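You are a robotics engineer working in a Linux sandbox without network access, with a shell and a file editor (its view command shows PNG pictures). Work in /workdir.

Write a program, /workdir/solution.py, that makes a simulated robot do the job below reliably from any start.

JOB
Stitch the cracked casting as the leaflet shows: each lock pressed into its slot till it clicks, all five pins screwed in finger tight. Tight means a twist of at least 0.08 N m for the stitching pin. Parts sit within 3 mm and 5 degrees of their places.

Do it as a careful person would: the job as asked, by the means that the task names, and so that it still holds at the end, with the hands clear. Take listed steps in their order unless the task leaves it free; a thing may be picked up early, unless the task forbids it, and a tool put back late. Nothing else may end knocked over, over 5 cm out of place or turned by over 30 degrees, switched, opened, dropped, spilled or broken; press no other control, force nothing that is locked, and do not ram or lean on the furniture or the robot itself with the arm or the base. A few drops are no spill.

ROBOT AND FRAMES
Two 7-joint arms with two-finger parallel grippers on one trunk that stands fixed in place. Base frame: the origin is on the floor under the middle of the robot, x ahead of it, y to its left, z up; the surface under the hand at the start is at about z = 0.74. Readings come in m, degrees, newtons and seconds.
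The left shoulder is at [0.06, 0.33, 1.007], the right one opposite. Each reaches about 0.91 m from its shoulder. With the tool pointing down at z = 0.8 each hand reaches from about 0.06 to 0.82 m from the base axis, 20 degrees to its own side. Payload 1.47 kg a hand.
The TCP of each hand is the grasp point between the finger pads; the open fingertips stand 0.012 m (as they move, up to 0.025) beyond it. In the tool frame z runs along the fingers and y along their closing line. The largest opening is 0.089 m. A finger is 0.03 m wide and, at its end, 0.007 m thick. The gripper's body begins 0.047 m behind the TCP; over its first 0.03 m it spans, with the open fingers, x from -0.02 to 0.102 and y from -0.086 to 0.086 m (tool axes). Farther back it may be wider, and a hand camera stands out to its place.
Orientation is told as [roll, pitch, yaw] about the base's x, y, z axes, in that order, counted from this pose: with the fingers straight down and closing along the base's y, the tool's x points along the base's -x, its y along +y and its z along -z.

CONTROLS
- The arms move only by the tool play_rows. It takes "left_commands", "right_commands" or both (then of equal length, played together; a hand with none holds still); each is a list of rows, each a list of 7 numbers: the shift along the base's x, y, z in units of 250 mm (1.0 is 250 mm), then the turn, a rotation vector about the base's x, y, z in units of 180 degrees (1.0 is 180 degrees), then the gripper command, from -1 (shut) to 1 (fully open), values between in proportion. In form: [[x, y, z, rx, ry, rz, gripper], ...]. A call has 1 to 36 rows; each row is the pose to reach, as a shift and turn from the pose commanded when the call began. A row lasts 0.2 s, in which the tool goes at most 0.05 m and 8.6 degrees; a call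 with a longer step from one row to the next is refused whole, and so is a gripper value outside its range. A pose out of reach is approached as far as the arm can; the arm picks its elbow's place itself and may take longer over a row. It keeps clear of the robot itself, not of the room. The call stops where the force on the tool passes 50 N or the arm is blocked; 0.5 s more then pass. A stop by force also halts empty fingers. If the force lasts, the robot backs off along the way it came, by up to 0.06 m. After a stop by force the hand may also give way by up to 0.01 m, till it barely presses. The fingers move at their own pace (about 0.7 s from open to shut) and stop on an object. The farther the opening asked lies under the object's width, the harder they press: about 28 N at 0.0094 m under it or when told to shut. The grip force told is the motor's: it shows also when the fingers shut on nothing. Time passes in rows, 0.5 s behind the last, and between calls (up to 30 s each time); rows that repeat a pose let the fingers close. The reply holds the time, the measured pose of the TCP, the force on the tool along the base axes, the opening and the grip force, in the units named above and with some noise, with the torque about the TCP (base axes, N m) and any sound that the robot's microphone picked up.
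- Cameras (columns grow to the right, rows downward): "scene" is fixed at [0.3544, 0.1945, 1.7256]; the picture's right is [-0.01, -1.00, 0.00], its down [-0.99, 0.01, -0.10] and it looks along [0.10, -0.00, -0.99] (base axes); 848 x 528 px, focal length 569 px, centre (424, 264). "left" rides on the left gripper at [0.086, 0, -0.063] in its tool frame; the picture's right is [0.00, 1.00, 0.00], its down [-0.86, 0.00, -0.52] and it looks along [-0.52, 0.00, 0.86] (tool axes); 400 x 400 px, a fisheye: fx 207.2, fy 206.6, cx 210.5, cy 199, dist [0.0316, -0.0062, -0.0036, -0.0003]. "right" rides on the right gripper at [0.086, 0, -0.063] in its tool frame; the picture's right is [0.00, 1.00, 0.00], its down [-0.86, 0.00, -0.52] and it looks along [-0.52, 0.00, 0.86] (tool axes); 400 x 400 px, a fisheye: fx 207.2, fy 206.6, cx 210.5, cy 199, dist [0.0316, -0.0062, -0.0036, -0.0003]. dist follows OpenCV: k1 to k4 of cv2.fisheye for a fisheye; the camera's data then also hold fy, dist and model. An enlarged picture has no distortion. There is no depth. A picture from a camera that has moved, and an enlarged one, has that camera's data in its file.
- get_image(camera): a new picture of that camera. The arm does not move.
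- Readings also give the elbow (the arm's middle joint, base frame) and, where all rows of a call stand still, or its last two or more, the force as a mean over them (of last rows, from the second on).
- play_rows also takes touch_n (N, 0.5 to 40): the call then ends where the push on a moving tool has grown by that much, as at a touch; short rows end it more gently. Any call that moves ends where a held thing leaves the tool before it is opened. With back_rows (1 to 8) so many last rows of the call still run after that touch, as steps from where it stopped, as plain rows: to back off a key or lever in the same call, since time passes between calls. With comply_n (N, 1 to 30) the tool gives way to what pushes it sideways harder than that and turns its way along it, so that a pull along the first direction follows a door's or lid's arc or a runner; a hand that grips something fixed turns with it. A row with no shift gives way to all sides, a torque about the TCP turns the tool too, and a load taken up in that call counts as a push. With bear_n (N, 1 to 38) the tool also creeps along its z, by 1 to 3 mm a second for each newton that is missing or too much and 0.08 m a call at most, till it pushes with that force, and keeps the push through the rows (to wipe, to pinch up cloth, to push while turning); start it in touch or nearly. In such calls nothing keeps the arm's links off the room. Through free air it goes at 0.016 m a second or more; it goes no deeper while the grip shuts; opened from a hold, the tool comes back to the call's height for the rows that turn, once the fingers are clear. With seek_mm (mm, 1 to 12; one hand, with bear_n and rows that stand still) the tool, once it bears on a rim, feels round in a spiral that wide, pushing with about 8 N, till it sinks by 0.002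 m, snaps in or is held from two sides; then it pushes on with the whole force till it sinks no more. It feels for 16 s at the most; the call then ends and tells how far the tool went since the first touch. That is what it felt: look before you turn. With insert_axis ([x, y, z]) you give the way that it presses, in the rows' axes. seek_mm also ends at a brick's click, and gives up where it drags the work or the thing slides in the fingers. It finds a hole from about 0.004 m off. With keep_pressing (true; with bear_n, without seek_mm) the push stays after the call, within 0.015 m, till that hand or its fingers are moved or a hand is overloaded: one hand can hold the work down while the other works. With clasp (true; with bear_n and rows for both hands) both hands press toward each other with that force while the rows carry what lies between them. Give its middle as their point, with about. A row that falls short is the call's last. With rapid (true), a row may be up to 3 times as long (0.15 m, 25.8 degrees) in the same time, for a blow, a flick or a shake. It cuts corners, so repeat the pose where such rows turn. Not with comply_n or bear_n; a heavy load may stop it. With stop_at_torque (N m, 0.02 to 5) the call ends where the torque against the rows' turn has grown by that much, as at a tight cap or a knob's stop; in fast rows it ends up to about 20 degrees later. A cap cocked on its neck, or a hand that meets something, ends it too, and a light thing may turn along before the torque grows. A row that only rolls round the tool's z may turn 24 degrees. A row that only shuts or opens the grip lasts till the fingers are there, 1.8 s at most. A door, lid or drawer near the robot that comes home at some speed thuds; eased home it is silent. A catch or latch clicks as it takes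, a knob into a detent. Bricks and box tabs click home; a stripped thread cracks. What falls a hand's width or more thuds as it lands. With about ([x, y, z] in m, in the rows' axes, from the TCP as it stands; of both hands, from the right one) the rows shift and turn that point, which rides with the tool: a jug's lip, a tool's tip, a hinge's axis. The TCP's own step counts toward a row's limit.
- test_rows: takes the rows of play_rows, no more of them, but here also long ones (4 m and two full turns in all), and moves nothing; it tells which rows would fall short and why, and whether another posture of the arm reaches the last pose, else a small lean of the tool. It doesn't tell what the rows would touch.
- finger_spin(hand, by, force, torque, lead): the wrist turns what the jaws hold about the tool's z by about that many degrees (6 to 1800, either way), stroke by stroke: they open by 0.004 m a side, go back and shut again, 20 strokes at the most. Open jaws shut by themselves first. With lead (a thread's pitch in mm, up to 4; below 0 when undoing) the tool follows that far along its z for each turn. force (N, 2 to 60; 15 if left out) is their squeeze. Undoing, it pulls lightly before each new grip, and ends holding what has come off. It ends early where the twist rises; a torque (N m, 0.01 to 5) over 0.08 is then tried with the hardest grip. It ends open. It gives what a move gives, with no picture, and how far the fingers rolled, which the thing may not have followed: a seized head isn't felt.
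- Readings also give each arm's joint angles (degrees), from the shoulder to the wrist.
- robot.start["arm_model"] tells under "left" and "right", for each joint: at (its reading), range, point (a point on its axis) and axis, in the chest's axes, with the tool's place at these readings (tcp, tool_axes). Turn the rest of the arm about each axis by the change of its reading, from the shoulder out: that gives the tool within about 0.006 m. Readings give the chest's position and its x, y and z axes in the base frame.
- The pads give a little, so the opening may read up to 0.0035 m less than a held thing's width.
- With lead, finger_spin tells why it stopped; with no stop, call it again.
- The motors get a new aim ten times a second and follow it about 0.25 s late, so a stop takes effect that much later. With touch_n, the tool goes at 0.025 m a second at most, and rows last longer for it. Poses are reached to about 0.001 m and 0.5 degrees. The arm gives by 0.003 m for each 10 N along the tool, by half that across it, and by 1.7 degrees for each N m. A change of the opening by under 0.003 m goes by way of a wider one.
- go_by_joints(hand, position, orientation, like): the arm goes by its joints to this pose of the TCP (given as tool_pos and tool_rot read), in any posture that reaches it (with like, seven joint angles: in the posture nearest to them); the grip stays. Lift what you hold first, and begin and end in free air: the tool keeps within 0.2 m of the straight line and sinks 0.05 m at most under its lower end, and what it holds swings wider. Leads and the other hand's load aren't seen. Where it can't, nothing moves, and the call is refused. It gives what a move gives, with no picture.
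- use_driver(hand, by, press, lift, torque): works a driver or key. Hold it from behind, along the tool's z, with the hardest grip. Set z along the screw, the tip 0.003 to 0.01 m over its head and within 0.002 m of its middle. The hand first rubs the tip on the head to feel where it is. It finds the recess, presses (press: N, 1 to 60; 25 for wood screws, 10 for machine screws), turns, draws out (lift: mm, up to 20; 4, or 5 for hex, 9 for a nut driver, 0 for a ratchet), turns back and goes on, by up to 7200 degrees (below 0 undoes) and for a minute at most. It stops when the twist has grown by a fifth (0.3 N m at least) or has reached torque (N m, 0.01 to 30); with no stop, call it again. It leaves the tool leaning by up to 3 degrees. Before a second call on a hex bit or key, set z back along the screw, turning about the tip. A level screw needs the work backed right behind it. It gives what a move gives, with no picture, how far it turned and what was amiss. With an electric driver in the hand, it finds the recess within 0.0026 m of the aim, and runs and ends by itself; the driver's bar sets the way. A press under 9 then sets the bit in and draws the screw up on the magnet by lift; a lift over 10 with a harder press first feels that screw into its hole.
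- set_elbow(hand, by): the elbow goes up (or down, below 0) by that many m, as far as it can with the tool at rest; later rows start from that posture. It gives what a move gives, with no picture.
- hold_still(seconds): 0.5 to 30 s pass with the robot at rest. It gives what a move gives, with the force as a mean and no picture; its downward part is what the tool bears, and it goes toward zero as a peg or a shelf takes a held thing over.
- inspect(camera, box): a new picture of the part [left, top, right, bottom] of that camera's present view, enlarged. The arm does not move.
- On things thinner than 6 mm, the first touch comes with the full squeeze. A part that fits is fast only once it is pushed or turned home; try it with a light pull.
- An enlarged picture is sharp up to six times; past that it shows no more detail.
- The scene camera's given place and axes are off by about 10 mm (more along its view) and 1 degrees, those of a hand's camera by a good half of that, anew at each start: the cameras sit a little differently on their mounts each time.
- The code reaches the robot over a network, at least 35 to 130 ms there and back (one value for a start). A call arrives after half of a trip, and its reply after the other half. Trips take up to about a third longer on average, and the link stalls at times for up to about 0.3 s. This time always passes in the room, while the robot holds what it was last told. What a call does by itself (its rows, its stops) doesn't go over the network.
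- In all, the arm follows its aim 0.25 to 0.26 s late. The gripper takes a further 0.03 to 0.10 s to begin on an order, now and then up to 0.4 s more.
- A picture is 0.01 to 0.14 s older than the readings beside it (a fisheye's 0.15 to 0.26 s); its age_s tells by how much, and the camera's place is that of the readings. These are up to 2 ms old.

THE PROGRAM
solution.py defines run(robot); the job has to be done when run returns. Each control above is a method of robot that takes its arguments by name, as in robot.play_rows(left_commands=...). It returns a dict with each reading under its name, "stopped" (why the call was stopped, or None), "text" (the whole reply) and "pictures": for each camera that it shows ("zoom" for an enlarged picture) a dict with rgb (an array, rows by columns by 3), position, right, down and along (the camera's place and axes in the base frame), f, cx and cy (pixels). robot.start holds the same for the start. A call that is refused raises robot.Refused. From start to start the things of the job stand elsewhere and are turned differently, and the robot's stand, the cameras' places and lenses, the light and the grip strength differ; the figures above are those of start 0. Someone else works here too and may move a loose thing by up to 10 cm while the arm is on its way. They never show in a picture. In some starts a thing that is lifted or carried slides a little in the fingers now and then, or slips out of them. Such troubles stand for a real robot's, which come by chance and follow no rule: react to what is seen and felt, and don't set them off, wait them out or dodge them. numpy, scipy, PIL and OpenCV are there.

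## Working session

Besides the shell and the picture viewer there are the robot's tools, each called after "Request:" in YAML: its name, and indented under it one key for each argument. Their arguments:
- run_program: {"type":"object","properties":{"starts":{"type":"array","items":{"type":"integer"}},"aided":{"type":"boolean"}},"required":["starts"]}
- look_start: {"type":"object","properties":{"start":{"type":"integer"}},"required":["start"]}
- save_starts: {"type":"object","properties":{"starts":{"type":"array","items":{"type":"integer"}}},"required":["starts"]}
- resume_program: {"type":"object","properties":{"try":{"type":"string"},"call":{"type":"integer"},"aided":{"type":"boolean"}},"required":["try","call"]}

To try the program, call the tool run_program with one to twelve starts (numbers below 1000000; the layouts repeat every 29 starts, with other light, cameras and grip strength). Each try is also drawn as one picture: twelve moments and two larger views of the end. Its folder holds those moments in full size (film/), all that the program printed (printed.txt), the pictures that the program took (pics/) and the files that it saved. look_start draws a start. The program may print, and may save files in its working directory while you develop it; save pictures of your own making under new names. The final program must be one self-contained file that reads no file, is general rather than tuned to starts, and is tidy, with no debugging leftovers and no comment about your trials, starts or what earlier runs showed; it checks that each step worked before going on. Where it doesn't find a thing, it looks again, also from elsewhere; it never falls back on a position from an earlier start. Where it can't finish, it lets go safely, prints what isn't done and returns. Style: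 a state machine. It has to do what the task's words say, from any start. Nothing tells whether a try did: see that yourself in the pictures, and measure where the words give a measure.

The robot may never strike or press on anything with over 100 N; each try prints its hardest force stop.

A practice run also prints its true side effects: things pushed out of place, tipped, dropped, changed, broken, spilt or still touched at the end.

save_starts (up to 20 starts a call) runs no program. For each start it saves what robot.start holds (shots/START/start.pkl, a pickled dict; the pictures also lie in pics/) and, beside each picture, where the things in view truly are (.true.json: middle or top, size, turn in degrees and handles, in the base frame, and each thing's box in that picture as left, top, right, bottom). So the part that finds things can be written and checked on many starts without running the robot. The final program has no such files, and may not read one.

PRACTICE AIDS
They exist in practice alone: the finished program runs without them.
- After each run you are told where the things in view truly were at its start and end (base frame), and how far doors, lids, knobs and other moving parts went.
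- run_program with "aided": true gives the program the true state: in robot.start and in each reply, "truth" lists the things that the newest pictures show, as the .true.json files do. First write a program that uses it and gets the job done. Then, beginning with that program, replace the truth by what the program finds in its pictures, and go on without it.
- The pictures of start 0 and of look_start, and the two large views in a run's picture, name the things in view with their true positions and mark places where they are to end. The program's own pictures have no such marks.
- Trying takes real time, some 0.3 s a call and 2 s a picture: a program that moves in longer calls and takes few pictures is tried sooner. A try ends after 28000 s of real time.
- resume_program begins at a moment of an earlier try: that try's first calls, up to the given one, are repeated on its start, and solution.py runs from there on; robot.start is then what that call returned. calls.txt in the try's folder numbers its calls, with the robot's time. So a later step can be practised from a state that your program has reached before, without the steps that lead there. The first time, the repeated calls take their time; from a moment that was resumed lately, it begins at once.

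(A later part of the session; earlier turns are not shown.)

```bash
cd /workdir && ls && ls src dev runs && wc -l src/* && cat src/a_head.py src/b_geom.py
```

```text
dev
pics
runs
shots
solution.py
src
start0
v
dev:
cal.pk
cal0.pk
cal0.py
cal1.py
e1.py
e2.py
e3.py
e4.py
e5.py
e6.py
e7.py
lib.py
m1.py
mont.py
t1.py
t2.py
t3.py
t4.py
t5.py
t6.py
t6b.py
t7.py
t8.py
t9.py
xlib.py
xlib2.py

runs:
003_start3
004_start0
005_start0
006_start0
007_start0
008_start0
009_start1
009_start27
009_start5
009_start9
010_start0

src:
a_head.py
b_geom.py
c_view.py
d_casting.py
e_parts.py
   40 src/a_head.py
  205 src/b_geom.py
  217 src/c_view.py
   99 src/d_casting.py
   79 src/e_parts.py
  640 total
"""Stitch a cracked casting: press in six locks, then screw in five pins finger tight.

Everything is found with the hand cameras, which are first calibrated on the casting.
Lengths are in metres and angles in degrees; a pose is a 4 x 4 matrix in the base frame.
"""
import math
from collections import Counter, namedtuple
from enum import Enum, auto
from functools import lru_cache
from itertools import product

import cv2
import numpy as np
from scipy import ndimage
from scipy.optimize import least_squares
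from scipy.spatial.transform import Rotation

TABLE = 0.74
OPENING_MAX = 0.089
FINGER_HALF_WIDTH = 0.015

# The casting's frame lies in the middle of its top, with x along the slots.
CASTING_HEIGHT = 0.026
PLATE_HALF = (0.058, 0.130)
LUGS_HALF = (0.072, 0.105, 0.005)
SLOTS = ((7, -0.004, 0.063), (7, -0.002, 0.021), (5, -0.011, 0.105),  # lobes, x, y in the leaflet's order
         (5, 0.011, -0.021), (3, 0.006, -0.063), (3, 0.004, -0.105))
HOLES = ((-0.007, 0.084), (-0.004, 0.042), (0.005, 0.0), (0.010, -0.042), (0.004, -0.084))
SLOT_RADIUS, SLOT_DEPTH = 0.0053, 0.009
HOLE_RADIUS, HOLE_MOUTH = 0.0048, 0.005  # a pin drops so far before its thread takes

LOBE_RADIUS, LOBE_PITCH, LOCK_HEIGHT = 0.005, 0.011, 0.016
PIN_TIP = 0.0305  # from the middle of a pin's head to its tip
HEAD_HALF, HEAD_FLATS = 0.0085, 0.013
THREAD_PITCH, THREAD_TRAVEL = 0.0015, 0.009
TIGHT_TORQUE = 0.15  # N m: well over the 0.08 asked for, and still within what fingers pass on

MAT_BLUE = 0.2  # (blue - red) / (blue + red) of the mat
RACK_HEIGHT = 0.018
LEAFLET_SLOPE, LEAFLET_FACE = 65.0, 0.30


# ---------------------------------------------------------------------------- geometry

UP = np.array([0.0, 0.0, 1.0])
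TOOL_DOWN = np.diag([-1.0, 1.0, -1.0])


def turn(vector):
    """Rotation matrix of a rotation vector in degrees."""
    return Rotation.from_rotvec(vector, degrees=True).as_matrix()


def turn_between(start, end):
    """Rotation vector (base axes, degrees) that takes one pose's axes to another's."""
    return Rotation.from_matrix(end[:3, :3] @ start[:3, :3].T).as_rotvec(degrees=True)


def pose(position, axes=np.eye(3)):
    result = np.eye(4)
    result[:3, :3], result[:3, 3] = axes, position
    return result


def inverse(frame):
    return pose(-frame[:3, 3] @ frame[:3, :3], frame[:3, :3].T)


def shifted(frame, shift):
    return pose(frame[:3, 3] + shift, frame[:3, :3])


def moved(frame, change):
    """The pose after a shift (change[:3]) and a turn (change[3:]) in base axes."""
    return pose(frame[:3, 3] + change[:3], turn(change[3:6]) @ frame[:3, :3])


def nudged(frame, change):
    """The pose after a shift (change[:3]) and a turn (change[3:]) in its own axes."""
    return frame @ pose(change[:3], turn(change[3:6]))


def apply(frame, points):
    return np.asarray(points) @ frame[:3, :3].T + frame[:3, 3]


def unit(vector):
    return vector / np.maximum(np.linalg.norm(vector, axis=-1, keepdims=True), 1e-12)


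def distance(a, b):
    """Distance between the origins of two poses."""
    return float(np.linalg.norm(a[:3, 3] - b[:3, 3]))


def heading(vector):
    return math.degrees(math.atan2(vector[1], vector[0]))


def wrap(angle, period=360.0):
    return (angle + period / 2) % period - period / 2


def angle_between(a, b):
    return math.degrees(math.acos(np.clip(unit(a) @ unit(b), -1, 1)))


def tool_axes(yaw, pitch=0.0):
    """Tool axes with a level closing line. A pitch above 0 lifts the camera's side."""
    return turn([0, 0, yaw]) @ turn([0, pitch, 0]) @ TOOL_DOWN


def tool_yaw(tool):
    return heading(tool[:3, 1]) - 90.0


def tool_lean(tool):
    return angle_between(tool[:3, 2], -UP)


def ring(radius, z, count=24, x=0.0, phase=0.0):
    a = np.radians(phase + np.arange(count) * 360.0 / count)
    return np.c_[x + radius * np.cos(a), radius * np.sin(a), np.full(count, z)]


def corners(xs, ys, zs):
    return np.array(list(product(xs, ys, zs)), float)


def grid(radius, step):
    """Level offsets that fill a disc."""
    steps = np.arange(-int(radius / step), int(radius / step) + 1) * step
    offsets = corners(steps, steps, [0.0])
    return offsets[np.linalg.norm(offsets, axis=1) <= radius]


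class Box(namedtuple("Box", "frame half")):
    def distances(self, points):
        """Distance of each point from the box, below 0 inside it."""
        beyond = np.abs((points - self.frame[:3, 3]) @ self.frame[:3, :3]) - self.half
        return np.linalg.norm(np.maximum(beyond, 0), axis=-1) + np.minimum(beyond.max(-1), 0)


# ---------------------------------------------------------------------------- shapes

def fingertip(opening):
    """How far the fingertips stand beyond the TCP."""
    return float(np.interp(opening, [0, 0.03, 0.045, 0.06, 0.075, 0.089],
                           [0.0245, 0.0243, 0.023, 0.0208, 0.0168, 0.012]))


def taper(front, back, spacing):
    """Points on the skin of a block between two rectangles, each given as (xs, ys, z)."""
    ends = np.array([corners(xs, ys, [z]).reshape(2, 2, 3) for xs, ys, z in (front, back)])
    for axis in range(3):
        count = math.ceil(np.linalg.norm(np.diff(ends, axis=axis), axis=-1).max() / spacing) + 1
        ends = np.linspace(ends.take(0, axis), ends.take(1, axis), count, axis=axis)
    skin = np.ones(ends.shape[:3], bool)
    skin[1:-1, 1:-1, 1:-1] = False
    return ends[skin]


@lru_cache(maxsize=None)
def gripper_pieces(opening_mm):
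    """The gripper as convex pieces (tool axes): those of the fingers, and those behind them."""
    inner, tip = opening_mm / 2000, fingertip(opening_mm / 1000)
    knuckle_y = np.interp(opening_mm, [0, 12, 30, 60, 89], [0.052, 0.057, 0.065, 0.077, 0.086])
    knuckle_z = np.interp(opening_mm, [0, 12, 30, 60, 89], [-0.032, -0.035, -0.042, -0.051, -0.064])
    pad, plate, link = (-FINGER_HALF_WIDTH, FINGER_HALF_WIDTH), (-0.011, 0.011), (-0.014, 0.014)
    finger = [taper((pad, (inner, inner + 0.007), tip), (pad, (inner, inner + 0.007), tip - 0.045), 0.004),
              taper((plate, (inner + 0.007, inner + 0.014), tip - 0.011),
                    (plate, (inner + 0.007, inner + 0.014), tip - 0.045), 0.007)]
    linkage = [taper((link, (inner + 0.002, inner + 0.020), tip - 0.036),
                     (link, (min(inner, 0.03), knuckle_y), knuckle_z), 0.009),
               taper((link, (0.03, knuckle_y), knuckle_z), (link, (0.03, 0.05), -0.095), 0.012)]
    body = [taper(((-0.025, 0.025), (-0.05, 0.05), -0.044), ((-0.038, 0.038), (-0.047, 0.047), -0.145), 0.013),
            taper(((-0.058, -0.03), (-0.022, 0.022), -0.076), ((-0.058, -0.03), (-0.022, 0.022), -0.12), 0.013),
            taper(((0.073, 0.098), (-0.014, 0.014), -0.063), ((0.06, 0.108), (-0.014, 0.014), -0.09), 0.012),
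            taper(((-0.045, 0.045), (-0.045, 0.045), -0.145), ((-0.06, 0.06), (-0.06, 0.06), -0.30), 0.03)]
    return finger + [p * [1, -1, 1] for p in finger], body + linkage + [p * [1, -1, 1] for p in linkage]


class Shape:
    """A kind of part: its convex pieces, points inside it, and the ways it can come to rest."""

    def __init__(self, name, pieces, probes, upright, toppled):
        self.name, self.pieces, self.probes = name, pieces, np.array(probes, float)
        self.colour = "steel" if name == "pin" else "gold"
        self.skin = np.vstack(pieces)
        self.upright = upright
        self.rests = upright + toppled
        low, high = self.skin.min(0), self.skin.max(0)
        self.middle, self.half = (low + high) / 2, (high - low) / 2

    def rest_height(self, axes):
        """Height of the origin over the surface that the part rests on."""
        return -float((self.skin @ axes[2]).min())

    def box(self, frame):
        return Box(frame @ pose(self.middle), self.half)


def lobe_places(lobes):
    return (np.arange(lobes) - (lobes - 1) / 2) * LOBE_PITCH


def lock_shape(name, lobes):
    """A lock, with its origin in its middle and x along it."""
    xs, top = lobe_places(lobes), LOCK_HEIGHT / 2
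    pieces = [np.vstack([ring(LOBE_RADIUS, -top, 20, x), ring(LOBE_RADIUS, top, 20, x)]) for x in xs]
    pieces.append(corners(xs[[0, -1]], (-0.0025, 0.0025), (-top, top)))
    upright = [turn([0, 0, yaw]) for yaw in range(0, 180, 10)]
    return Shape(name, pieces, corners(xs, [0], (-0.005, 0.005)), upright, [a @ turn([90, 0, 0]) for a in upright])


def pin_shape():
    """A pin, with its origin in the middle of its head, z towards its top and y across two flats."""
    corner = HEAD_FLATS / math.sqrt(3)
    profiles = ([(0.0036, 0.0), (0.0044, 0.001), (0.0046, 0.0185), (0.0025, 0.0205)], [(0.0025, 0.02), (0.0025, 0.023)])
    pieces = [np.vstack([ring(radius, z - PIN_TIP, 20) for radius, z in profile]) for profile in profiles]
    pieces.append(np.vstack([ring(corner, -HEAD_HALF, 6), ring(corner, HEAD_HALF, 6)]))
    toppled = [turn([0, 0, yaw]) @ turn([lean, 0, 0])
               for lean, step in ((30, 30), (58, 20), (85, 15)) for yaw in range(0, 360, step)]
    probes = corners([0], [0], (0.005, 0.0, -0.005, -0.014, -0.02, -0.027))
    return Shape("pin", pieces, probes, [np.eye(3)], toppled)


LOCKS = {7: lock_shape("long lock", 7), 5: lock_shape("medium lock", 5), 3: lock_shape("short lock", 3)}
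PIN = pin_shape()


def casting_rims():
    """For each slot and then each hole, points on its rim beside their outward directions."""
    around, rims = ring(1.0, 0.0), []
    for lobes, x, y in SLOTS:
        rim = []
        for i, offset in enumerate(lobe_places(lobes)):
            ends = ((i == 0) & (around[:, 0] < 0)) | ((i == lobes - 1) & (around[:, 0] > 0))
            outward = around[(np.abs(around[:, 1]) > 0.75) | ends]
            rim.append(np.c_[[x + offset, y, 0] + SLOT_RADIUS * outward, outward])
        rims.append(np.vstack(rim))
    return rims + [np.c_[[x, y, 0] + HOLE_RADIUS * around, around] for x, y in HOLES]


RIMS = casting_rims()
```

```bash
cd /workdir && cat src/c_view.py src/d_casting.py src/e_parts.py
```

```text
# ---------------------------------------------------------------------------- pictures

class Lens:
    """What is known of a hand's camera: its pose on the tool, the doubt in that, and its colour balance."""

    def __init__(self, picture, tool):
        axes = Rotation.from_matrix(np.c_[picture["right"], picture["down"], picture["along"]]).as_matrix()
        self.given = self.mount = inverse(tool) @ pose(picture["position"], axes)
        self.doubt, self.gains, self.calibrated = 0.012, np.ones(3), False


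class View:
    """A picture of a hand's camera, taken with the tool at this pose and the fingers this far apart."""

    def __init__(self, picture, lens, tool, opening):
        self.picture, self.lens, self.tool, self.opening = picture, lens, tool, opening
        self.focal = np.array([picture["f"], picture.get("fy", picture["f"])], float)
        self.centre = np.array([picture["cx"], picture["cy"]], float) - 0.5
        self.dist = picture.get("dist")
        self.cache = {}

    @property
    def camera(self):
        return self.tool @ self.lens.mount

    def project(self, points, camera=None):
        camera = self.camera if camera is None else camera
        local = (np.asarray(points) - camera[:3, 3]) @ camera[:3, :3]
        if self.dist is None:
            return local[..., :2] / np.maximum(local[..., 2:], 1e-3) * self.focal + self.centre
        off_axis = np.hypot(local[..., :1], local[..., 1:2]) + 1e-12
        theta = np.minimum(np.arctan2(off_axis, local[..., 2:]), 1.5)
        return local[..., :2] * (self.bend(theta) / off_axis) * self.focal + self.centre

    def bend(self, theta):
        return theta * np.polyval([*self.dist[::-1], 1.0], theta * theta)

    def scale(self, point):
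        """Pixels per metre at a point."""
        return self.focal[0] / np.linalg.norm(point - self.camera[:3, 3])

    def sample(self, image, pixels):
        """The image's values at these pixels, 0 outside it."""
        spots = np.asarray(pixels, np.float32).reshape(-1, 2)
        padded = np.resize(spots, (math.ceil(max(len(spots), 1) / 1024), 1024, 2))
        return cv2.remap(image, padded, None, cv2.INTER_LINEAR).ravel()[:len(spots)].reshape(pixels.shape[:-1])

    def cover(self, pieces, frame):
        """Mask of the pixels that convex pieces cover."""
        mask, camera = np.zeros(self.picture["rgb"].shape[:2], np.uint8), self.camera
        for piece in pieces:
            points = apply(frame, piece)
            points = points[(points - camera[:3, 3]) @ camera[:3, 2] > 0.01]
            if len(points) > 2:
                hull = cv2.convexHull((16 * self.project(points)).round().astype(np.int32))
                cv2.fillConvexPoly(mask, hull, 1, shift=4)
        return mask

    def layer(self, name):
        """One of the images that are worked out from the picture (see the layer_ methods)."""
        if name not in self.cache:
            self.cache[name] = getattr(self, "layer_" + name)().astype(np.float32)
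        return self.cache[name]

    def layer_rgb(self):
        smooth = cv2.GaussianBlur(np.float32(self.picture["rgb"]), (0, 0), 1.0 if self.dist is None else 0.6)
        return np.moveaxis(smooth * self.lens.gains, 2, 0)

    def layer_clear(self):
        """1 where the picture shows the room, 0 on the robot's own hand and outside the lens."""
        fingers, behind = gripper_pieces(round(1000 * self.opening))
        hidden = self.cover(fingers + behind[:1] + behind[4:], self.tool)
        if self.dist is not None:
            rows, columns = np.indices(hidden.shape)
            hidden[np.hypot(columns - self.centre[0], rows - self.centre[1]) > 1.02 * self.focal[0]] = 1
        rim = 2 * math.ceil(self.lens.doubt * self.focal[0] / 0.11) + 1
        return 1 - cv2.dilate(hidden, np.ones((rim, rim), np.uint8), borderValue=1)

    def layer_blue(self):
        r, _, b = self.layer("rgb")
        return (b - r) / (b + r + 10)

    def layer_red(self):
        r, g, _ = self.layer("rgb")
        return (r - g) / (r + g + 10)

    def layer_slot_edge(self):
        green = self.layer("rgb")[1]
        return -green / max(np.percentile(green, 75), 20.0)

    def layer_gold_edge(self):
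        r, g, b = self.layer("rgb")
        return (np.minimum(r, 1.25 * g) - b) / (0.5 * (r + b) + 60)

    def layer_steel_edge(self):
        return -np.log(self.layer("rgb").max(0) + 12)

    def layer_mat(self):
        """1 where a pixel looks like the mat, down to -1 where it does not; so too the next layers."""
        return np.clip(4 * self.layer("blue") / MAT_BLUE - 2.2, -1, 1)

    def layer_gold(self):
        warm = (-0.07 - self.layer("blue")) / 0.08
        yellow = (0.155 - self.layer("red")) / 0.025
        return self.evidence(np.minimum(warm, yellow))

    def layer_steel(self):
        brightest = self.layer("rgb").max(0)
        size = 2 * round(0.012 * self.focal[0] / (self.camera[2, 3] - TABLE)) + 1
        around = cv2.morphologyEx(brightest, cv2.MORPH_CLOSE, np.ones((size, size), np.uint8))
        light, blue = brightest / (around + 1), self.layer("blue")
        neutral = np.minimum(blue + 0.10, 0.09 - self.layer("red")) / 0.04
        unlike_mat = (1.12 - light - 0.5 * np.maximum(blue / MAT_BLUE, 0)) / 0.15
        return self.evidence(np.minimum(np.minimum(unlike_mat, (0.8 - light) / 0.1), neutral))

    def evidence(self, likeness):
        """Only the bare mat rules a part out in full: any other thing might hide it."""
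        return np.clip(likeness, -0.75 - 0.25 * self.layer("mat"), 1) * self.layer("clear")


class Outline(namedtuple("Outline", "view points normals where layer least")):
    """Points of a model's outline (model axes) near the place where, with their outward normals in one view."""

    def edges(self, pixels, reach):
        """Offset along each normal to the best edge within reach (pixels), and its weight."""
        step = max(0.5, reach / 12)
        span, count = math.ceil(max(1.0, step) / step), math.ceil(reach / step)
        offsets = np.arange(-count - span - 1, count + span + 2) * step
        spots = np.clip(pixels[:, None] + offsets[:, None] * self.normals[:, None],
                        0, np.array(self.view.layer("clear").shape[::-1]) - 1)
        profile = self.view.sample(self.view.layer(self.layer), spots)
        drop, offsets = profile[:, :-2 * span] - profile[:, 2 * span:], offsets[span + 1:-span - 1]
        before, middle, after = drop[:, :-2], drop[:, 1:-1], drop[:, 2:]
        peak = (middle >= before) & (middle > after) & (middle > 0)
        merit = np.where(peak, middle * np.exp(-0.5 * (offsets / reach) ** 2), 0)
        rows, best = np.arange(len(pixels)), merit.argmax(1)
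        a, b, c = before[rows, best], middle[rows, best], after[rows, best]
        found = offsets[best] + step * 0.5 * (a - c) / np.minimum(a - 2 * b + c, -1e-9)
        weight = np.clip(b / self.least - 0.5, 0, 1) * (merit[rows, best] > 0)
        return np.where(weight > 0, found, 0.0), weight


def rim_outline(view, casting, rims, hidden=None):
    """Outline of these rims of the casting, less what the mask hidden covers."""
    points, outward = np.hsplit(np.vstack(rims), 2)
    pixels = view.project(apply(casting, points))
    along = view.project(apply(casting, points + 1e-4 * np.cross(UP, outward))) - pixels
    normals = unit(np.c_[-along[:, 1], along[:, 0]])
    seen = view.sample(view.layer("clear") if hidden is None else view.layer("clear") * (1 - hidden), pixels) > 0.9
    return Outline(view, points[seen], normals[seen], casting[:3, 3], "slot_edge", 0.08)


def silhouette(view, shape, frame, above=-1.0):
    """Outline of a part at this pose, as far as it is higher than above."""
    hulls = []
    for piece in shape.pieces:
        pixels = view.project(apply(frame, piece))
        order = cv2.convexHull(pixels.astype(np.float32), returnPoints=False)[:, 0]
        sides = np.roll(pixels[order], -1, 0) - pixels[order]
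        hulls.append((piece[order], pixels[order], sides, unit(np.c_[sides[:, 1], -sides[:, 0]])))
    gap = max(0.0006 * view.scale(frame[:3, 3]), 0.7)
    points, normals = [], []
    for i, (vertices, pixels, sides, outward) in enumerate(hulls):
        run = np.r_[0, np.cumsum(np.linalg.norm(sides, axis=1))]
        at = np.arange(gap / 2, run[-1], gap)
        side = np.searchsorted(run, at, "right") - 1
        share = ((at - run[side]) / (run[side + 1] - run[side]))[:, None]
        spots = pixels[side] + share * sides[side]
        on_model = vertices[side] + share * (np.roll(vertices, -1, 0) - vertices)[side]
        keep = (view.sample(view.layer("clear"), spots) > 0.9) & (apply(frame, on_model)[:, 2] > above)
        for j, (_, other, _, other_outward) in enumerate(hulls):
            if j != i:
                keep &= (spots @ other_outward.T - np.sum(other * other_outward, 1)).max(1) > 0.3
        points.append(on_model[keep])
        normals.append(outward[side][keep])
    return Outline(view, np.vstack(points), np.vstack(normals), frame[:3, 3], shape.colour + "_edge", 0.06)


def fit_edges(outlines_of, pixels_of, spread, reaches, start=None):
    """Fit parameters so that model outlines lie on the pictures' edges, looking ever less far for them.

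    spread is how far from 0 each parameter is believed to be (0 holds it). Returns the
    parameters and, for each outline, the share of its points that lie on an edge.
    """
    spread = np.array(spread, float)
    values, free = np.zeros(len(spread)) if start is None else np.array(start), np.flatnonzero(spread)
    for reach in reaches:
        slopes, gaps, weights = [], [], []
        for outline in outlines_of(values):
            if len(outline.points) >= 8:
                pixels, scale = pixels_of(values, outline), outline.view.scale(outline.where)
                offsets, weight = outline.edges(pixels, max(reach * scale, 1.5))
                trials = [values + 0.01 * spread * (np.arange(len(spread)) == i) for i in free]
                slopes.append(np.array([np.sum((pixels_of(trial, outline) - pixels) * outline.normals, 1)
                                        for trial in trials]).T / (0.01 * scale))
                gaps.append(offsets / scale)
                weights.append(weight)
        if not slopes:
            break
        slopes, gaps, weights = np.vstack(slopes), np.concatenate(gaps), np.concatenate(weights)
        step = np.zeros(len(free))
        for softness in (1.0, 0.5, 0.25, 0.15, 0.15):
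            trust = weights / (1 + ((gaps - slopes @ step) / (softness * reach)) ** 2) / (0.6 * reach) ** 2
            step = np.linalg.solve(slopes.T @ (slopes * trust[:, None]) + np.eye(len(free)),
                                   slopes.T @ (gaps * trust) - values[free] / spread[free])
        values[free] += step * spread[free]
    support = []
    for outline in outlines_of(values):
        if len(outline.points) < 8:
            support.append(0.0)
            continue
        tolerance = max(0.0004 * outline.view.scale(outline.where), 0.7)
        offsets, weight = outline.edges(pixels_of(values, outline), 3 * tolerance)
        support.append(float(np.mean(weight * (np.abs(offsets) < tolerance))))
    return values, support


# ---------------------------------------------------------------------------- finding the casting

def level_grid(centre, radius, step):
    """Square grid of points on a level plane, with x growing along its columns and y along its rows."""
    steps = np.arange(-round(radius / step), round(radius / step) + 1) * step
    return centre + np.stack([*np.meshgrid(steps, steps), np.zeros((len(steps), len(steps)))], -1)


@lru_cache(maxsize=None)
def casting_template(yaw, step):
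    """The pattern of slots and holes from above, and the mask of the plate round it."""
    points = level_grid(np.zeros(3), 0.14, step) @ turn([0, 0, yaw])
    centres = [(x + offset, y) for lobes, x, y in SLOTS for offset in lobe_places(lobes)] + list(HOLES)
    nearest = np.linalg.norm(points[:, :, None, :2] - np.array(centres), axis=-1).min(-1)
    pattern = np.clip((SLOT_RADIUS - nearest) / step + 0.5, 0, 1)
    plate = np.all(np.abs(points[..., :2]) < np.array(PLATE_HALF) - 0.005, -1)
    return np.float32(pattern), np.uint8(plate)


def match_casting(view, centre, radius, yaws, step):
    """Where the casting seems to be in one view, at the height of centre, and how well it matches."""
    points = level_grid(centre, radius + 0.14, step)
    redness = (np.clip(view.layer("red"), 0.03, 0.25) - 0.03) * view.layer("clear")
    picture = view.sample(redness, view.project(points))
    picture[::2, ::2] += 0.01
    best = (-1.0, None)
    for yaw in yaws:
        pattern, plate = casting_template(round(yaw), step)
        scores = np.nan_to_num(cv2.matchTemplate(picture, pattern, cv2.TM_CCOEFF_NORMED, mask=plate), posinf=0)
        _, score, _, (column, row) = cv2.minMaxLoc(scores)
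        if score > best[0]:
            best = (score, pose(points[row + len(plate) // 2, column + len(plate) // 2], turn([0, 0, round(yaw)])))
    return best


def match_casting_near(view, casting, radius):
    """As match_casting, for a camera whose height is in doubt, near an expected pose."""
    yaws = heading(casting[:3, 0]) + np.arange(-4, 5, 2)
    return max((match_casting(view, casting[:3, 3] + UP * rise, radius, yaws, 0.002)
                for rise in np.arange(-0.018, 0.02, 0.006)), key=lambda match: match[0])


def balance_colours(lens, views, castings):
    """Set the camera's gains so that the casting's plate comes out grey."""
    plate = corners(np.linspace(-0.045, 0.045, 10), np.linspace(-0.12, 0.12, 25), [0])
    samples = []
    for view, casting in zip(views, castings):
        pixels = view.project(apply(casting, plate))
        seen = view.sample(view.layer("clear"), pixels) > 0.9
        colours = np.array([view.sample(channel, pixels[seen]) for channel in view.layer("rgb")]).T
        samples.append((colours / (colours.mean(1, keepdims=True) + 1))[colours.max(1) < 245])
    if sum(map(len, samples)) > 20:
        lens.gains = lens.gains / np.median(np.vstack(samples), 0)
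        lens.gains /= lens.gains.mean()


def calibrate(lens, views, casting, casting_doubt):
    """Fit the camera's mount and the casting's pose to views of the casting; None if they do not agree."""
    spread = np.r_[[0.008] * 3, [0.8] * 3, casting_doubt, casting_doubt, min(casting_doubt, 0.002), 0, 0,
                   200 * casting_doubt]
    matches = [(view, *match_casting_near(view, casting, 0.04)) for view in views]
    matches = [(view, seeming) for view, score, seeming in matches if score > 0.3]
    if len(matches) < 2:
        return None
    marks = corners((-0.03, 0.03), (-0.06, 0.06), [0])
    seen = [view.project(apply(seeming, marks)) for view, seeming in matches]

    def project(values, view, points):
        return view.project(apply(moved(casting, values[6:]), points), view.tool @ nudged(lens.given, values[:6]))

    def misses(shares):
        return np.concatenate([shares] + [(project(shares * spread, view, marks) - pixels).ravel()
                                          / (0.001 * view.scale(casting[:3, 3]))
                                          for (view, _), pixels in zip(matches, seen)])

    def outlines(values):
        lens.mount = nudged(lens.given, values[:6])
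        return [rim_outline(view, moved(casting, values[6:]), RIMS) for view, _ in matches]

    before = lens.mount
    values, support = fit_edges(outlines, lambda values, outline: project(values, outline.view, outline.points),
                                spread, (0.004, 0.003, 0.002, 0.002, 0.001, 0.001, 0.0006, 0.0006),
                                least_squares(misses, np.zeros(12), loss="soft_l1").x * spread)
    if sum(share > 0.7 for share in support) < max(2, 0.6 * len(support)):
        lens.mount = before
        return None
    lens.doubt, lens.calibrated = 0.0008, True
    balance_colours(lens, views, [moved(casting, values[6:])] * len(views))
    return moved(casting, values[6:])


def refit_casting(view, casting, rims, hidden=None):
    """The casting's pose as this view shows it, by these rims; None if they are not there."""
    values, support = fit_edges(lambda values: [rim_outline(view, moved(casting, values), rims, hidden)],
                                lambda values, outline: view.project(apply(moved(casting, values), outline.points)),
                                (0.002, 0.002, 0, 0, 0, 0.3), (0.003, 0.002, 0.001, 0.0006, 0.0006))
    return moved(casting, values) if support[0] > 0.5 else None


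# ---------------------------------------------------------------------------- finding the parts

class Sighting(namedtuple("Sighting", "shape frame area likeness support")):
    """A part's pose, with how much of its colour it explains, how pure that is, and how well its edges fit."""

    @property
    def sure(self):
        return self.likeness > 0.25 and self.support > 0.5


def judge(shape, frame, views, evidence, support):
    """The sighting of a part at this pose; evidence holds a likeness image for each view."""
    total = covered = 0.0
    for view, likeness in zip(views, evidence):
        mask = view.cover(shape.pieces, frame) * view.layer("clear")
        total += float(np.sum(mask * likeness)) / view.scale(frame[:3, 3]) ** 2
        covered += float(mask.sum()) / view.scale(frame[:3, 3]) ** 2
    support = [share for share in support if share > 0] or [0.0]
    return Sighting(shape, frame, total, total / max(covered, 1e-4 * len(views)), float(np.mean(support)))


def fit_part(shape, frame, views, spread, reach=0.003, above=-1.0):
    """Refine a part's pose on its edges. spread is for a shift and turn in base axes."""
    values, support = fit_edges(
        lambda values: [silhouette(view, shape, moved(frame, values), above) for view in views],
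        lambda values, outline: outline.view.project(apply(moved(frame, values), outline.points)),
        spread, (reach, 0.7 * reach, 0.0012, 0.0008, 0.0006))
    return moved(frame, values), support


def fit_resting(shape, frame, views, evidence):
    """The best sighting near a pose in which the part keeps its height and its lean."""
    starts = [frame] if shape is not PIN else [frame, frame @ pose(np.zeros(3), turn([0, 0, 30]))]
    fits = [fit_part(shape, start, views, (0.003, 0.003, 0.0003, 0, 0, 20)) for start in starts]
    frame, support = max(fits, key=lambda fit: sum(fit[1]))
    return judge(shape, frame, views, evidence, support)


def guess_poses(shape, views, evidence, centre, radius, levels, count):
    """The few resting poses round centre that best fill the part's colour in all views."""
    def fill(points):
        return sum(view.sample(likeness, view.project(points)) for view, likeness in zip(views, evidence))

    guesses = []
    for level in levels:
        places = grid(radius, 0.002) + [centre[0], centre[1], level]
        likely = {}
        for index, axes in enumerate(shape.rests):
            height = round(shape.rest_height(axes), 4)
            if height not in likely:
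                lifted = places + UP * height
                likely[height] = lifted[np.argsort(-fill(lifted))[:250]]
            scores = fill(likely[height][:, None] + shape.probes @ axes.T).mean(1)
            favour = 0.15 * len(views) * (index < len(shape.upright))
            guesses.append((scores.max() + favour, pose(likely[height][scores.argmax()], axes)))
    chosen = []
    for score, frame in sorted(guesses, key=lambda guess: -guess[0]):
        if score > 0 and len(chosen) < count and all(
                distance(frame, other) > 0.008 or np.linalg.norm(turn_between(frame, other)) > 28 for other in chosen):
            chosen.append(frame)
    return chosen


def locate(shapes, views, centre, radius, levels, evidence=None):
    """The part of one of these shapes that best explains the views round centre, or None."""
    if evidence is None:
        evidence = [view.layer(shapes[0].colour) for view in views]
    sightings = [fit_resting(shape, frame, views, evidence) for shape in shapes
                 for frame in guess_poses(shape, views, evidence, centre, radius, levels, 4 if shape is PIN else 2)]
    if not sightings:
        return None
    best = max(sightings, key=lambda sighting: sighting.area * (1 + sighting.support))
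    if len(views) > 1:
        frame, support = fit_part(best.shape, best.frame, views, (0.003, 0.003, 0.004, 15, 15, 15))
        if np.mean(support) > best.support + 0.12:
            best = judge(best.shape, frame, views, evidence, support)
    return best
```

```bash
cd /workdir && cat dev/lib.py dev/t7.py; cat dev/xlib2.py; cat dev/e7.py
```

```text
import glob,pickle,sys,os,time
SRC='/workdir/src/'
exec(''.join(open(f).read() for f in sorted(glob.glob(SRC+'[a-z]_*.py'))))
np.set_printoptions(precision=4,suppress=True,linewidth=200)
def toolpose(read,h): return pose(read[h+'_tool_pos'],Rotation.from_euler('xyz',read[h+'_tool_rot'],degrees=True).as_matrix()@TOOL_DOWN)
def load(pattern): return [pickle.load(open(f,'rb')) for f in sorted(glob.glob(pattern))]
def save(name,ims,cols=4,scale=1):
    ims=[cv2.resize(np.ascontiguousarray(i if i.ndim==3 else np.dstack([i]*3)).astype(np.uint8),None,fx=scale,fy=scale,interpolation=cv2.INTER_AREA if scale<1 else cv2.INTER_CUBIC) for i in ims]
    h=max(i.shape[0] for i in ims);w=max(i.shape[1] for i in ims);W=np.zeros((h*((len(ims)+cols-1)//cols),w*min(cols,len(ims)),3),np.uint8)
    for k,i in enumerate(ims): W[(k//cols)*h:(k//cols)*h+i.shape[0],(k%cols)*w:(k%cols)*w+i.shape[1]]=i
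    cv2.imwrite('/workdir/v/'+name+'.png',W[...,::-1])
def draw(view,items,z=1,text=None,mask=True):
    im=cv2.resize(np.array(view.picture['rgb']),None,fx=z,fy=z,interpolation=cv2.INTER_CUBIC)
    if mask:
        c,_=cv2.findContours(cv2.resize(view.layer('clear').astype(np.uint8),None,fx=z,fy=z),cv2.RETR_LIST,cv2.CHAIN_APPROX_NONE); cv2.drawContours(im,c,-1,(0,160,255),1)
    for P in items:
        for u in view.project(P) if len(P) else []:
            u=((u+.5)*z-.5).round().astype(int)
            if 0<=u[0]<im.shape[1] and 0<=u[1]<im.shape[0]: im[u[1],u[0]]=(0,255,0)
    if text: cv2.putText(im,text,(3,14),0,0.45,(255,255,0),1)
    return im
from lib import *
cal=pickle.load(open('cal.pk','rb')); ims=[]
kind=sys.argv[1]
for s in (1,5,9,27):
  st=pickle.load(open(f'../shots/{s}/start.pkl','rb')); T=pickle.load(open(f'../runs/009_start{s}/truth.pk','rb'))
  for p in load(f'../runs/009_start{s}/*_{kind}.pkl'):
    h=p['cam']; lens=Lens(st['pictures'][h],toolpose(st,h)); lens.mount,lens.gains,_=cal[s,h]; lens.doubt=0.001
    v=View(p,lens,toolpose(p['read'],h),p['read'][h+'_grip_width']); c=apply(v.tool,[0,0,0.085])
    t=min([t for t in T if kind in t['name'] and 'stitch' in t['name']],key=lambda t:np.linalg.norm(t['centre']-c))
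    t0=time.time(); r=locate([PIN] if kind=='pin' else list(LOCKS.values()),[v],c,0.02,[TABLE])
    if r is None: print(s,'none'); ims+=[draw(v,[]),127+127*v.layer('steel' if kind=='pin' else 'gold')]; continue
    mid=apply(r.frame,r.shape.middle)
    print(s,h,r.shape.name,t['name'][:6],np.round((mid-t['centre'])*1e3,1),'yaw',round(wrap(heading(r.frame[:3,1])-t['yaw'],60 if kind=='pin' else 180),1),'lean',round(angle_between(r.frame[:3,2],UP)),t['tilt'],'like %.2f sup %.2f'%(r.likeness,r.support),'%.1fs'%(time.time()-t0))
    ims+=[draw(v,[apply(r.frame,silhouette(v,r.shape,r.frame).points)]),127+127*v.layer(r.shape.colour)]
save('m',ims,8,0.5)
import numpy as np, pickle, math
from scipy.spatial.transform import Rotation as Rot
from PIL import Image
R0=np.diag([-1.,1.,-1.])
def rpy(r,p,y): return Rot.from_euler('xyz',[r,p,y],degrees=True).as_matrix()@R0
def rz(a): return Rot.from_euler('z',a,degrees=True).as_matrix()
def ori(yaw,tilt=0): return rpy(0,tilt,yaw)
class X:
    def __init__(s,robot):
        s.r=robot; s.last=dict(robot.start); s.grip={h:min(1,2*robot.start[h+'_grip_width']/0.089-1) for h in('left','right')}; s.n=0
        s.cmd={h:s.pose(h) for h in s.grip}; s.quiet=False
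    def upd(s,r):
        s.last.update({k:v for k,v in r.items() if k not in('pictures',)}); return r
    def pose(s,h): return np.array(s.last[h+'_tool_pos']), rpy(*s.last[h+'_tool_rot'])
    def show(s,h,r,tag):
        extra=[l for l in r['text'].split('\n') if not l.startswith(('left_','right_','chest','t:','left joints','right joints'))]
        if s.quiet and not extra: return
        print(tag,r.get('t'),r.get(h+'_tool_pos'),r.get(h+'_tool_rot'),'F',r.get(h+'_wrist_force'),'Mz',r.get(h+'_moment')[2],'w',r.get(h+'_grip_width'),'j7',r[h+'_joint angles'][6],[e[:200] if not e.startswith('stopped in row') else e[:80] for e in extra])
    def rows(s,h,rows,tag='',**kw):
        r=s.upd(s.r.play_rows(**{h+'_commands':[[float(v) for v in q] for q in rows]},**kw))
        p,R=s.cmd[h]; q=np.array(rows[-1])
        s.cmd[h]=(p+q[:3]*0.25,Rot.from_rotvec(q[3:6]*np.pi).as_matrix()@R)
        if r['stopped'] or 'bear_n' in kw or 'out of reach' in r['text'] or 'about' in kw: s.cmd[h]=s.pose(h)
        s.show(h,r,tag); return r
    def move(s,h,p=None,R=None,w=None,step=0.045,ang=8,hold=0,tag='move',spin=None,**kw):
        p0,Ra=s.cmd[h]
        d=np.zeros(3) if p is None else np.array(p)-p0
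        rv=np.zeros(3) if R is None else Rot.from_matrix(R@Ra.T).as_rotvec(degrees=True)
        if spin is not None: rv=np.array([0,0,spin])
        if w is not None: s.grip[h]=float(np.clip(2*w/0.089-1,-1,1))
        n=max(1,math.ceil(np.linalg.norm(d)/step),math.ceil(np.linalg.norm(rv)/ang))
        n=min(n,36-hold)
        rows=[[*(d*k/n/0.25),*(rv*k/n/180),s.grip[h]] for k in range(1,n+1)]
        rows+= [rows[-1]]*hold
        return s.rows(h,rows,tag,**kw)
    def turn_to(s,h,p,yaw,tilt=0,**kw):
        p0,Ra=s.cmd[h]; y0=np.degrees(np.arctan2(-Ra[0,1],Ra[1,1])); j7=s.last[h+'_joint angles'][6]
        d=(yaw-y0+180)%360-180; sg=1 if h=='left' else -1
        if abs(j7+sg*d)>170: d-=360*np.sign(d)
        if abs(d)>150:
            s.move(h,(p0+np.array(p))/2,ori(y0+d/2),**kw)
        return s.move(h,p,ori(yaw,tilt),**kw)
    def fine(s,h,n=3,tol=0.0003):
        for i in range(n):
            p,R=s.cmd[h]; q,Q=s.pose(h)
            if np.linalg.norm((q-p)[:2])<tol: break
            s.move(h,p+(p-q),hold=1,tag='fine'); s.cmd[h]=(p,R)
    def call(s,name,h,**kw):
        r=s.upd(getattr(s.r,name)(**kw)); s.show(h,r,name)
        if name!='hold_still': s.cmd[h]=s.pose(h)
        return r
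    def shot(s,cam,box=None,tag=''):
        r=s.r.get_image(camera=cam) if box is None else s.r.inspect(camera=cam,box=[int(v) for v in box])
        p=dict(r['pictures'][cam if box is None else 'zoom']); p['read']={k:v for k,v in s.last.items() if k.startswith(('left_','right_'))}; p['truth']=r.get('truth'); p['tag']=tag; p['cam']=cam;p['box']=box
        s.last['truth']=r.get('truth')
        Image.fromarray(p['rgb']).save(f's{s.n:03d}_{tag}.png'); pickle.dump(p,open(f's{s.n:03d}_{tag}.pkl','wb')); s.n+=1
        return p
    def zoom(s,h,P,half,tag):
        t,R=s.pose(h); ref=dict(s.r.start['pictures'][h]); ref['position']=t+R@[0.0855,0,-0.0635]
        ref['right']=R@[0,1,0];ref['down']=R@[-0.856,0,-0.517];ref['along']=R@[-0.517,0,0.856]
        u,v=np.clip(project(ref,P)[0],half,400-half)
        return s.shot(h,[u-half,v-half,u+half,v+half],tag)
def project(p,P):
    P=np.atleast_2d(P)-p['position']
    x,y,z=P@p['right'],P@p['down'],P@p['along']
    if 'dist' in p:
        r=np.hypot(x,y); th=np.arctan2(r,z); k=p['dist']; td=th*(1+k[0]*th**2+k[1]*th**4+k[2]*th**6+k[3]*th**8)
        return np.c_[p['cx']+p['f']*td*x/r,p['cy']+p['fy']*td*y/r]
    return np.c_[p['cx']+p['f']*x/z,p['cy']+p['f']*y/z]
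def tr(x,name,near):
    t=min([q for q in x.last['truth'] if name in q['name']],key=lambda q:np.linalg.norm(np.array(q['centre'][:2])-near[:2]))
    print('   TRUE',t['centre'],t['yaw'],t['tilt'],t['foot_top_z']); return t
import time
SH={'left':np.array([0.06,0.33]),'right':np.array([0.06,-0.33])}
def go(x,h,p,yaw,tilt=0,**kw):
    p0,Ra=x.cmd[h]; y0=np.degrees(np.arctan2(-Ra[0,1],Ra[1,1])); j7=x.last[h+'_joint angles'][6]
    az=lambda q:np.degrees(np.arctan2(q[1]-SH[h][1],q[0]-SH[h][0]))
    sg=1 if h=='left' else -1
    d=(yaw-y0+180)%360-180
    d=min([d-360,d,d+360],key=lambda d:abs(j7+sg*(d-(az(p)-az(p0)))))
    if abs(d)>150: x.move(h,(p0+np.array(p))/2,ori(y0+d/2),**kw)
    return x.move(h,p,ori(yaw,tilt),**kw)
def run(robot):
    x=X(robot); x.quiet=True; log=open('log.txt','w')
    P=lambda *a:print(*a,file=log,flush=True)
    go(x,'right',[0.33,-0.5,1.05],90)
    for rows in ([[0,0,0,0,0,0.5,1]],[[0,0,0,0,0,-0.5,1],[0,0,0,0,0,-1,1]],[[0,0,0,0,0,-1.5,1]],[[0.5,0,-0.5,0,0,-0.5,1],[2,0,-1,0,0,-0.5,1]],[[-0.9,-1.5,-0.5,0,0,-0.5,1]]):
        t=time.time(); r=robot.test_rows(left_commands=rows); P(rows,{k:v for k,v in r.items()},time.time()-t)
    c=np.array([0.582,0.17,0.766]); h='left'
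    for yaw,tilt,dy in ((-90,0,0.05),(180,0,0.06),(180,0,-0.06),(180,20,0),(90,0,-0.05),(180,-15,0)):
        R=ori(yaw,tilt); q=c+[0,dy,0]; p=q-R[:,2]*0.10
        r=go(x,h,p,yaw,tilt); P('A',r['t'],r['left_tool_pos'],r['left_tool_rot'],r['left_joint angles'],r['left_elbow'])
        a=x.zoom(h,q,85,'cal0'); P('  pic',a['position'],a['age_s'])
        for k in (1,2):
            r=x.call('hold_still',h,seconds=0.5); P('  B',r['t'],r['left_tool_pos'],r['left_tool_rot'],r['left_joint angles'])
            a=x.zoom(h,q,85,'cal%d'%k); P('  pic',a['position'],a['age_s'])
    x.move(h,[0.5,0.2,1.0],ori(180))
    r=x.call('set_elbow',h,hand=h,by=0.1); P(r['text'])
    x.move(h,[0.55,0.2,1.15],ori(180,60)); r=x.move(h,[0.6,0.2,1.15],ori(180,90)); P(r['text'])
    sc=robot.start['pictures']['scene']
    def views(tag,ws):
        for w in ws:
            x.move(h,w=w,hold=4); t,R=x.pose(h)
            u,v=project(sc,t-R[:,2]*0.07+R[:,0]*0.02)[0]
            x.shot('scene',[max(u-150,0),max(v-150,0),min(u+150,848),min(v+150,528)],tag+'%d'%(w*1000)); x.shot(h,tag='own%d'%(w*1000))
    views('front',(0.089,0.06,0.03,0.012))
    t,R=x.pose(h); r=x.move(h,t,Rot.from_rotvec(R[:,2]*np.pi/2).as_matrix()@R); P(r['text'])
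    views('side',(0.012,0.089))
```

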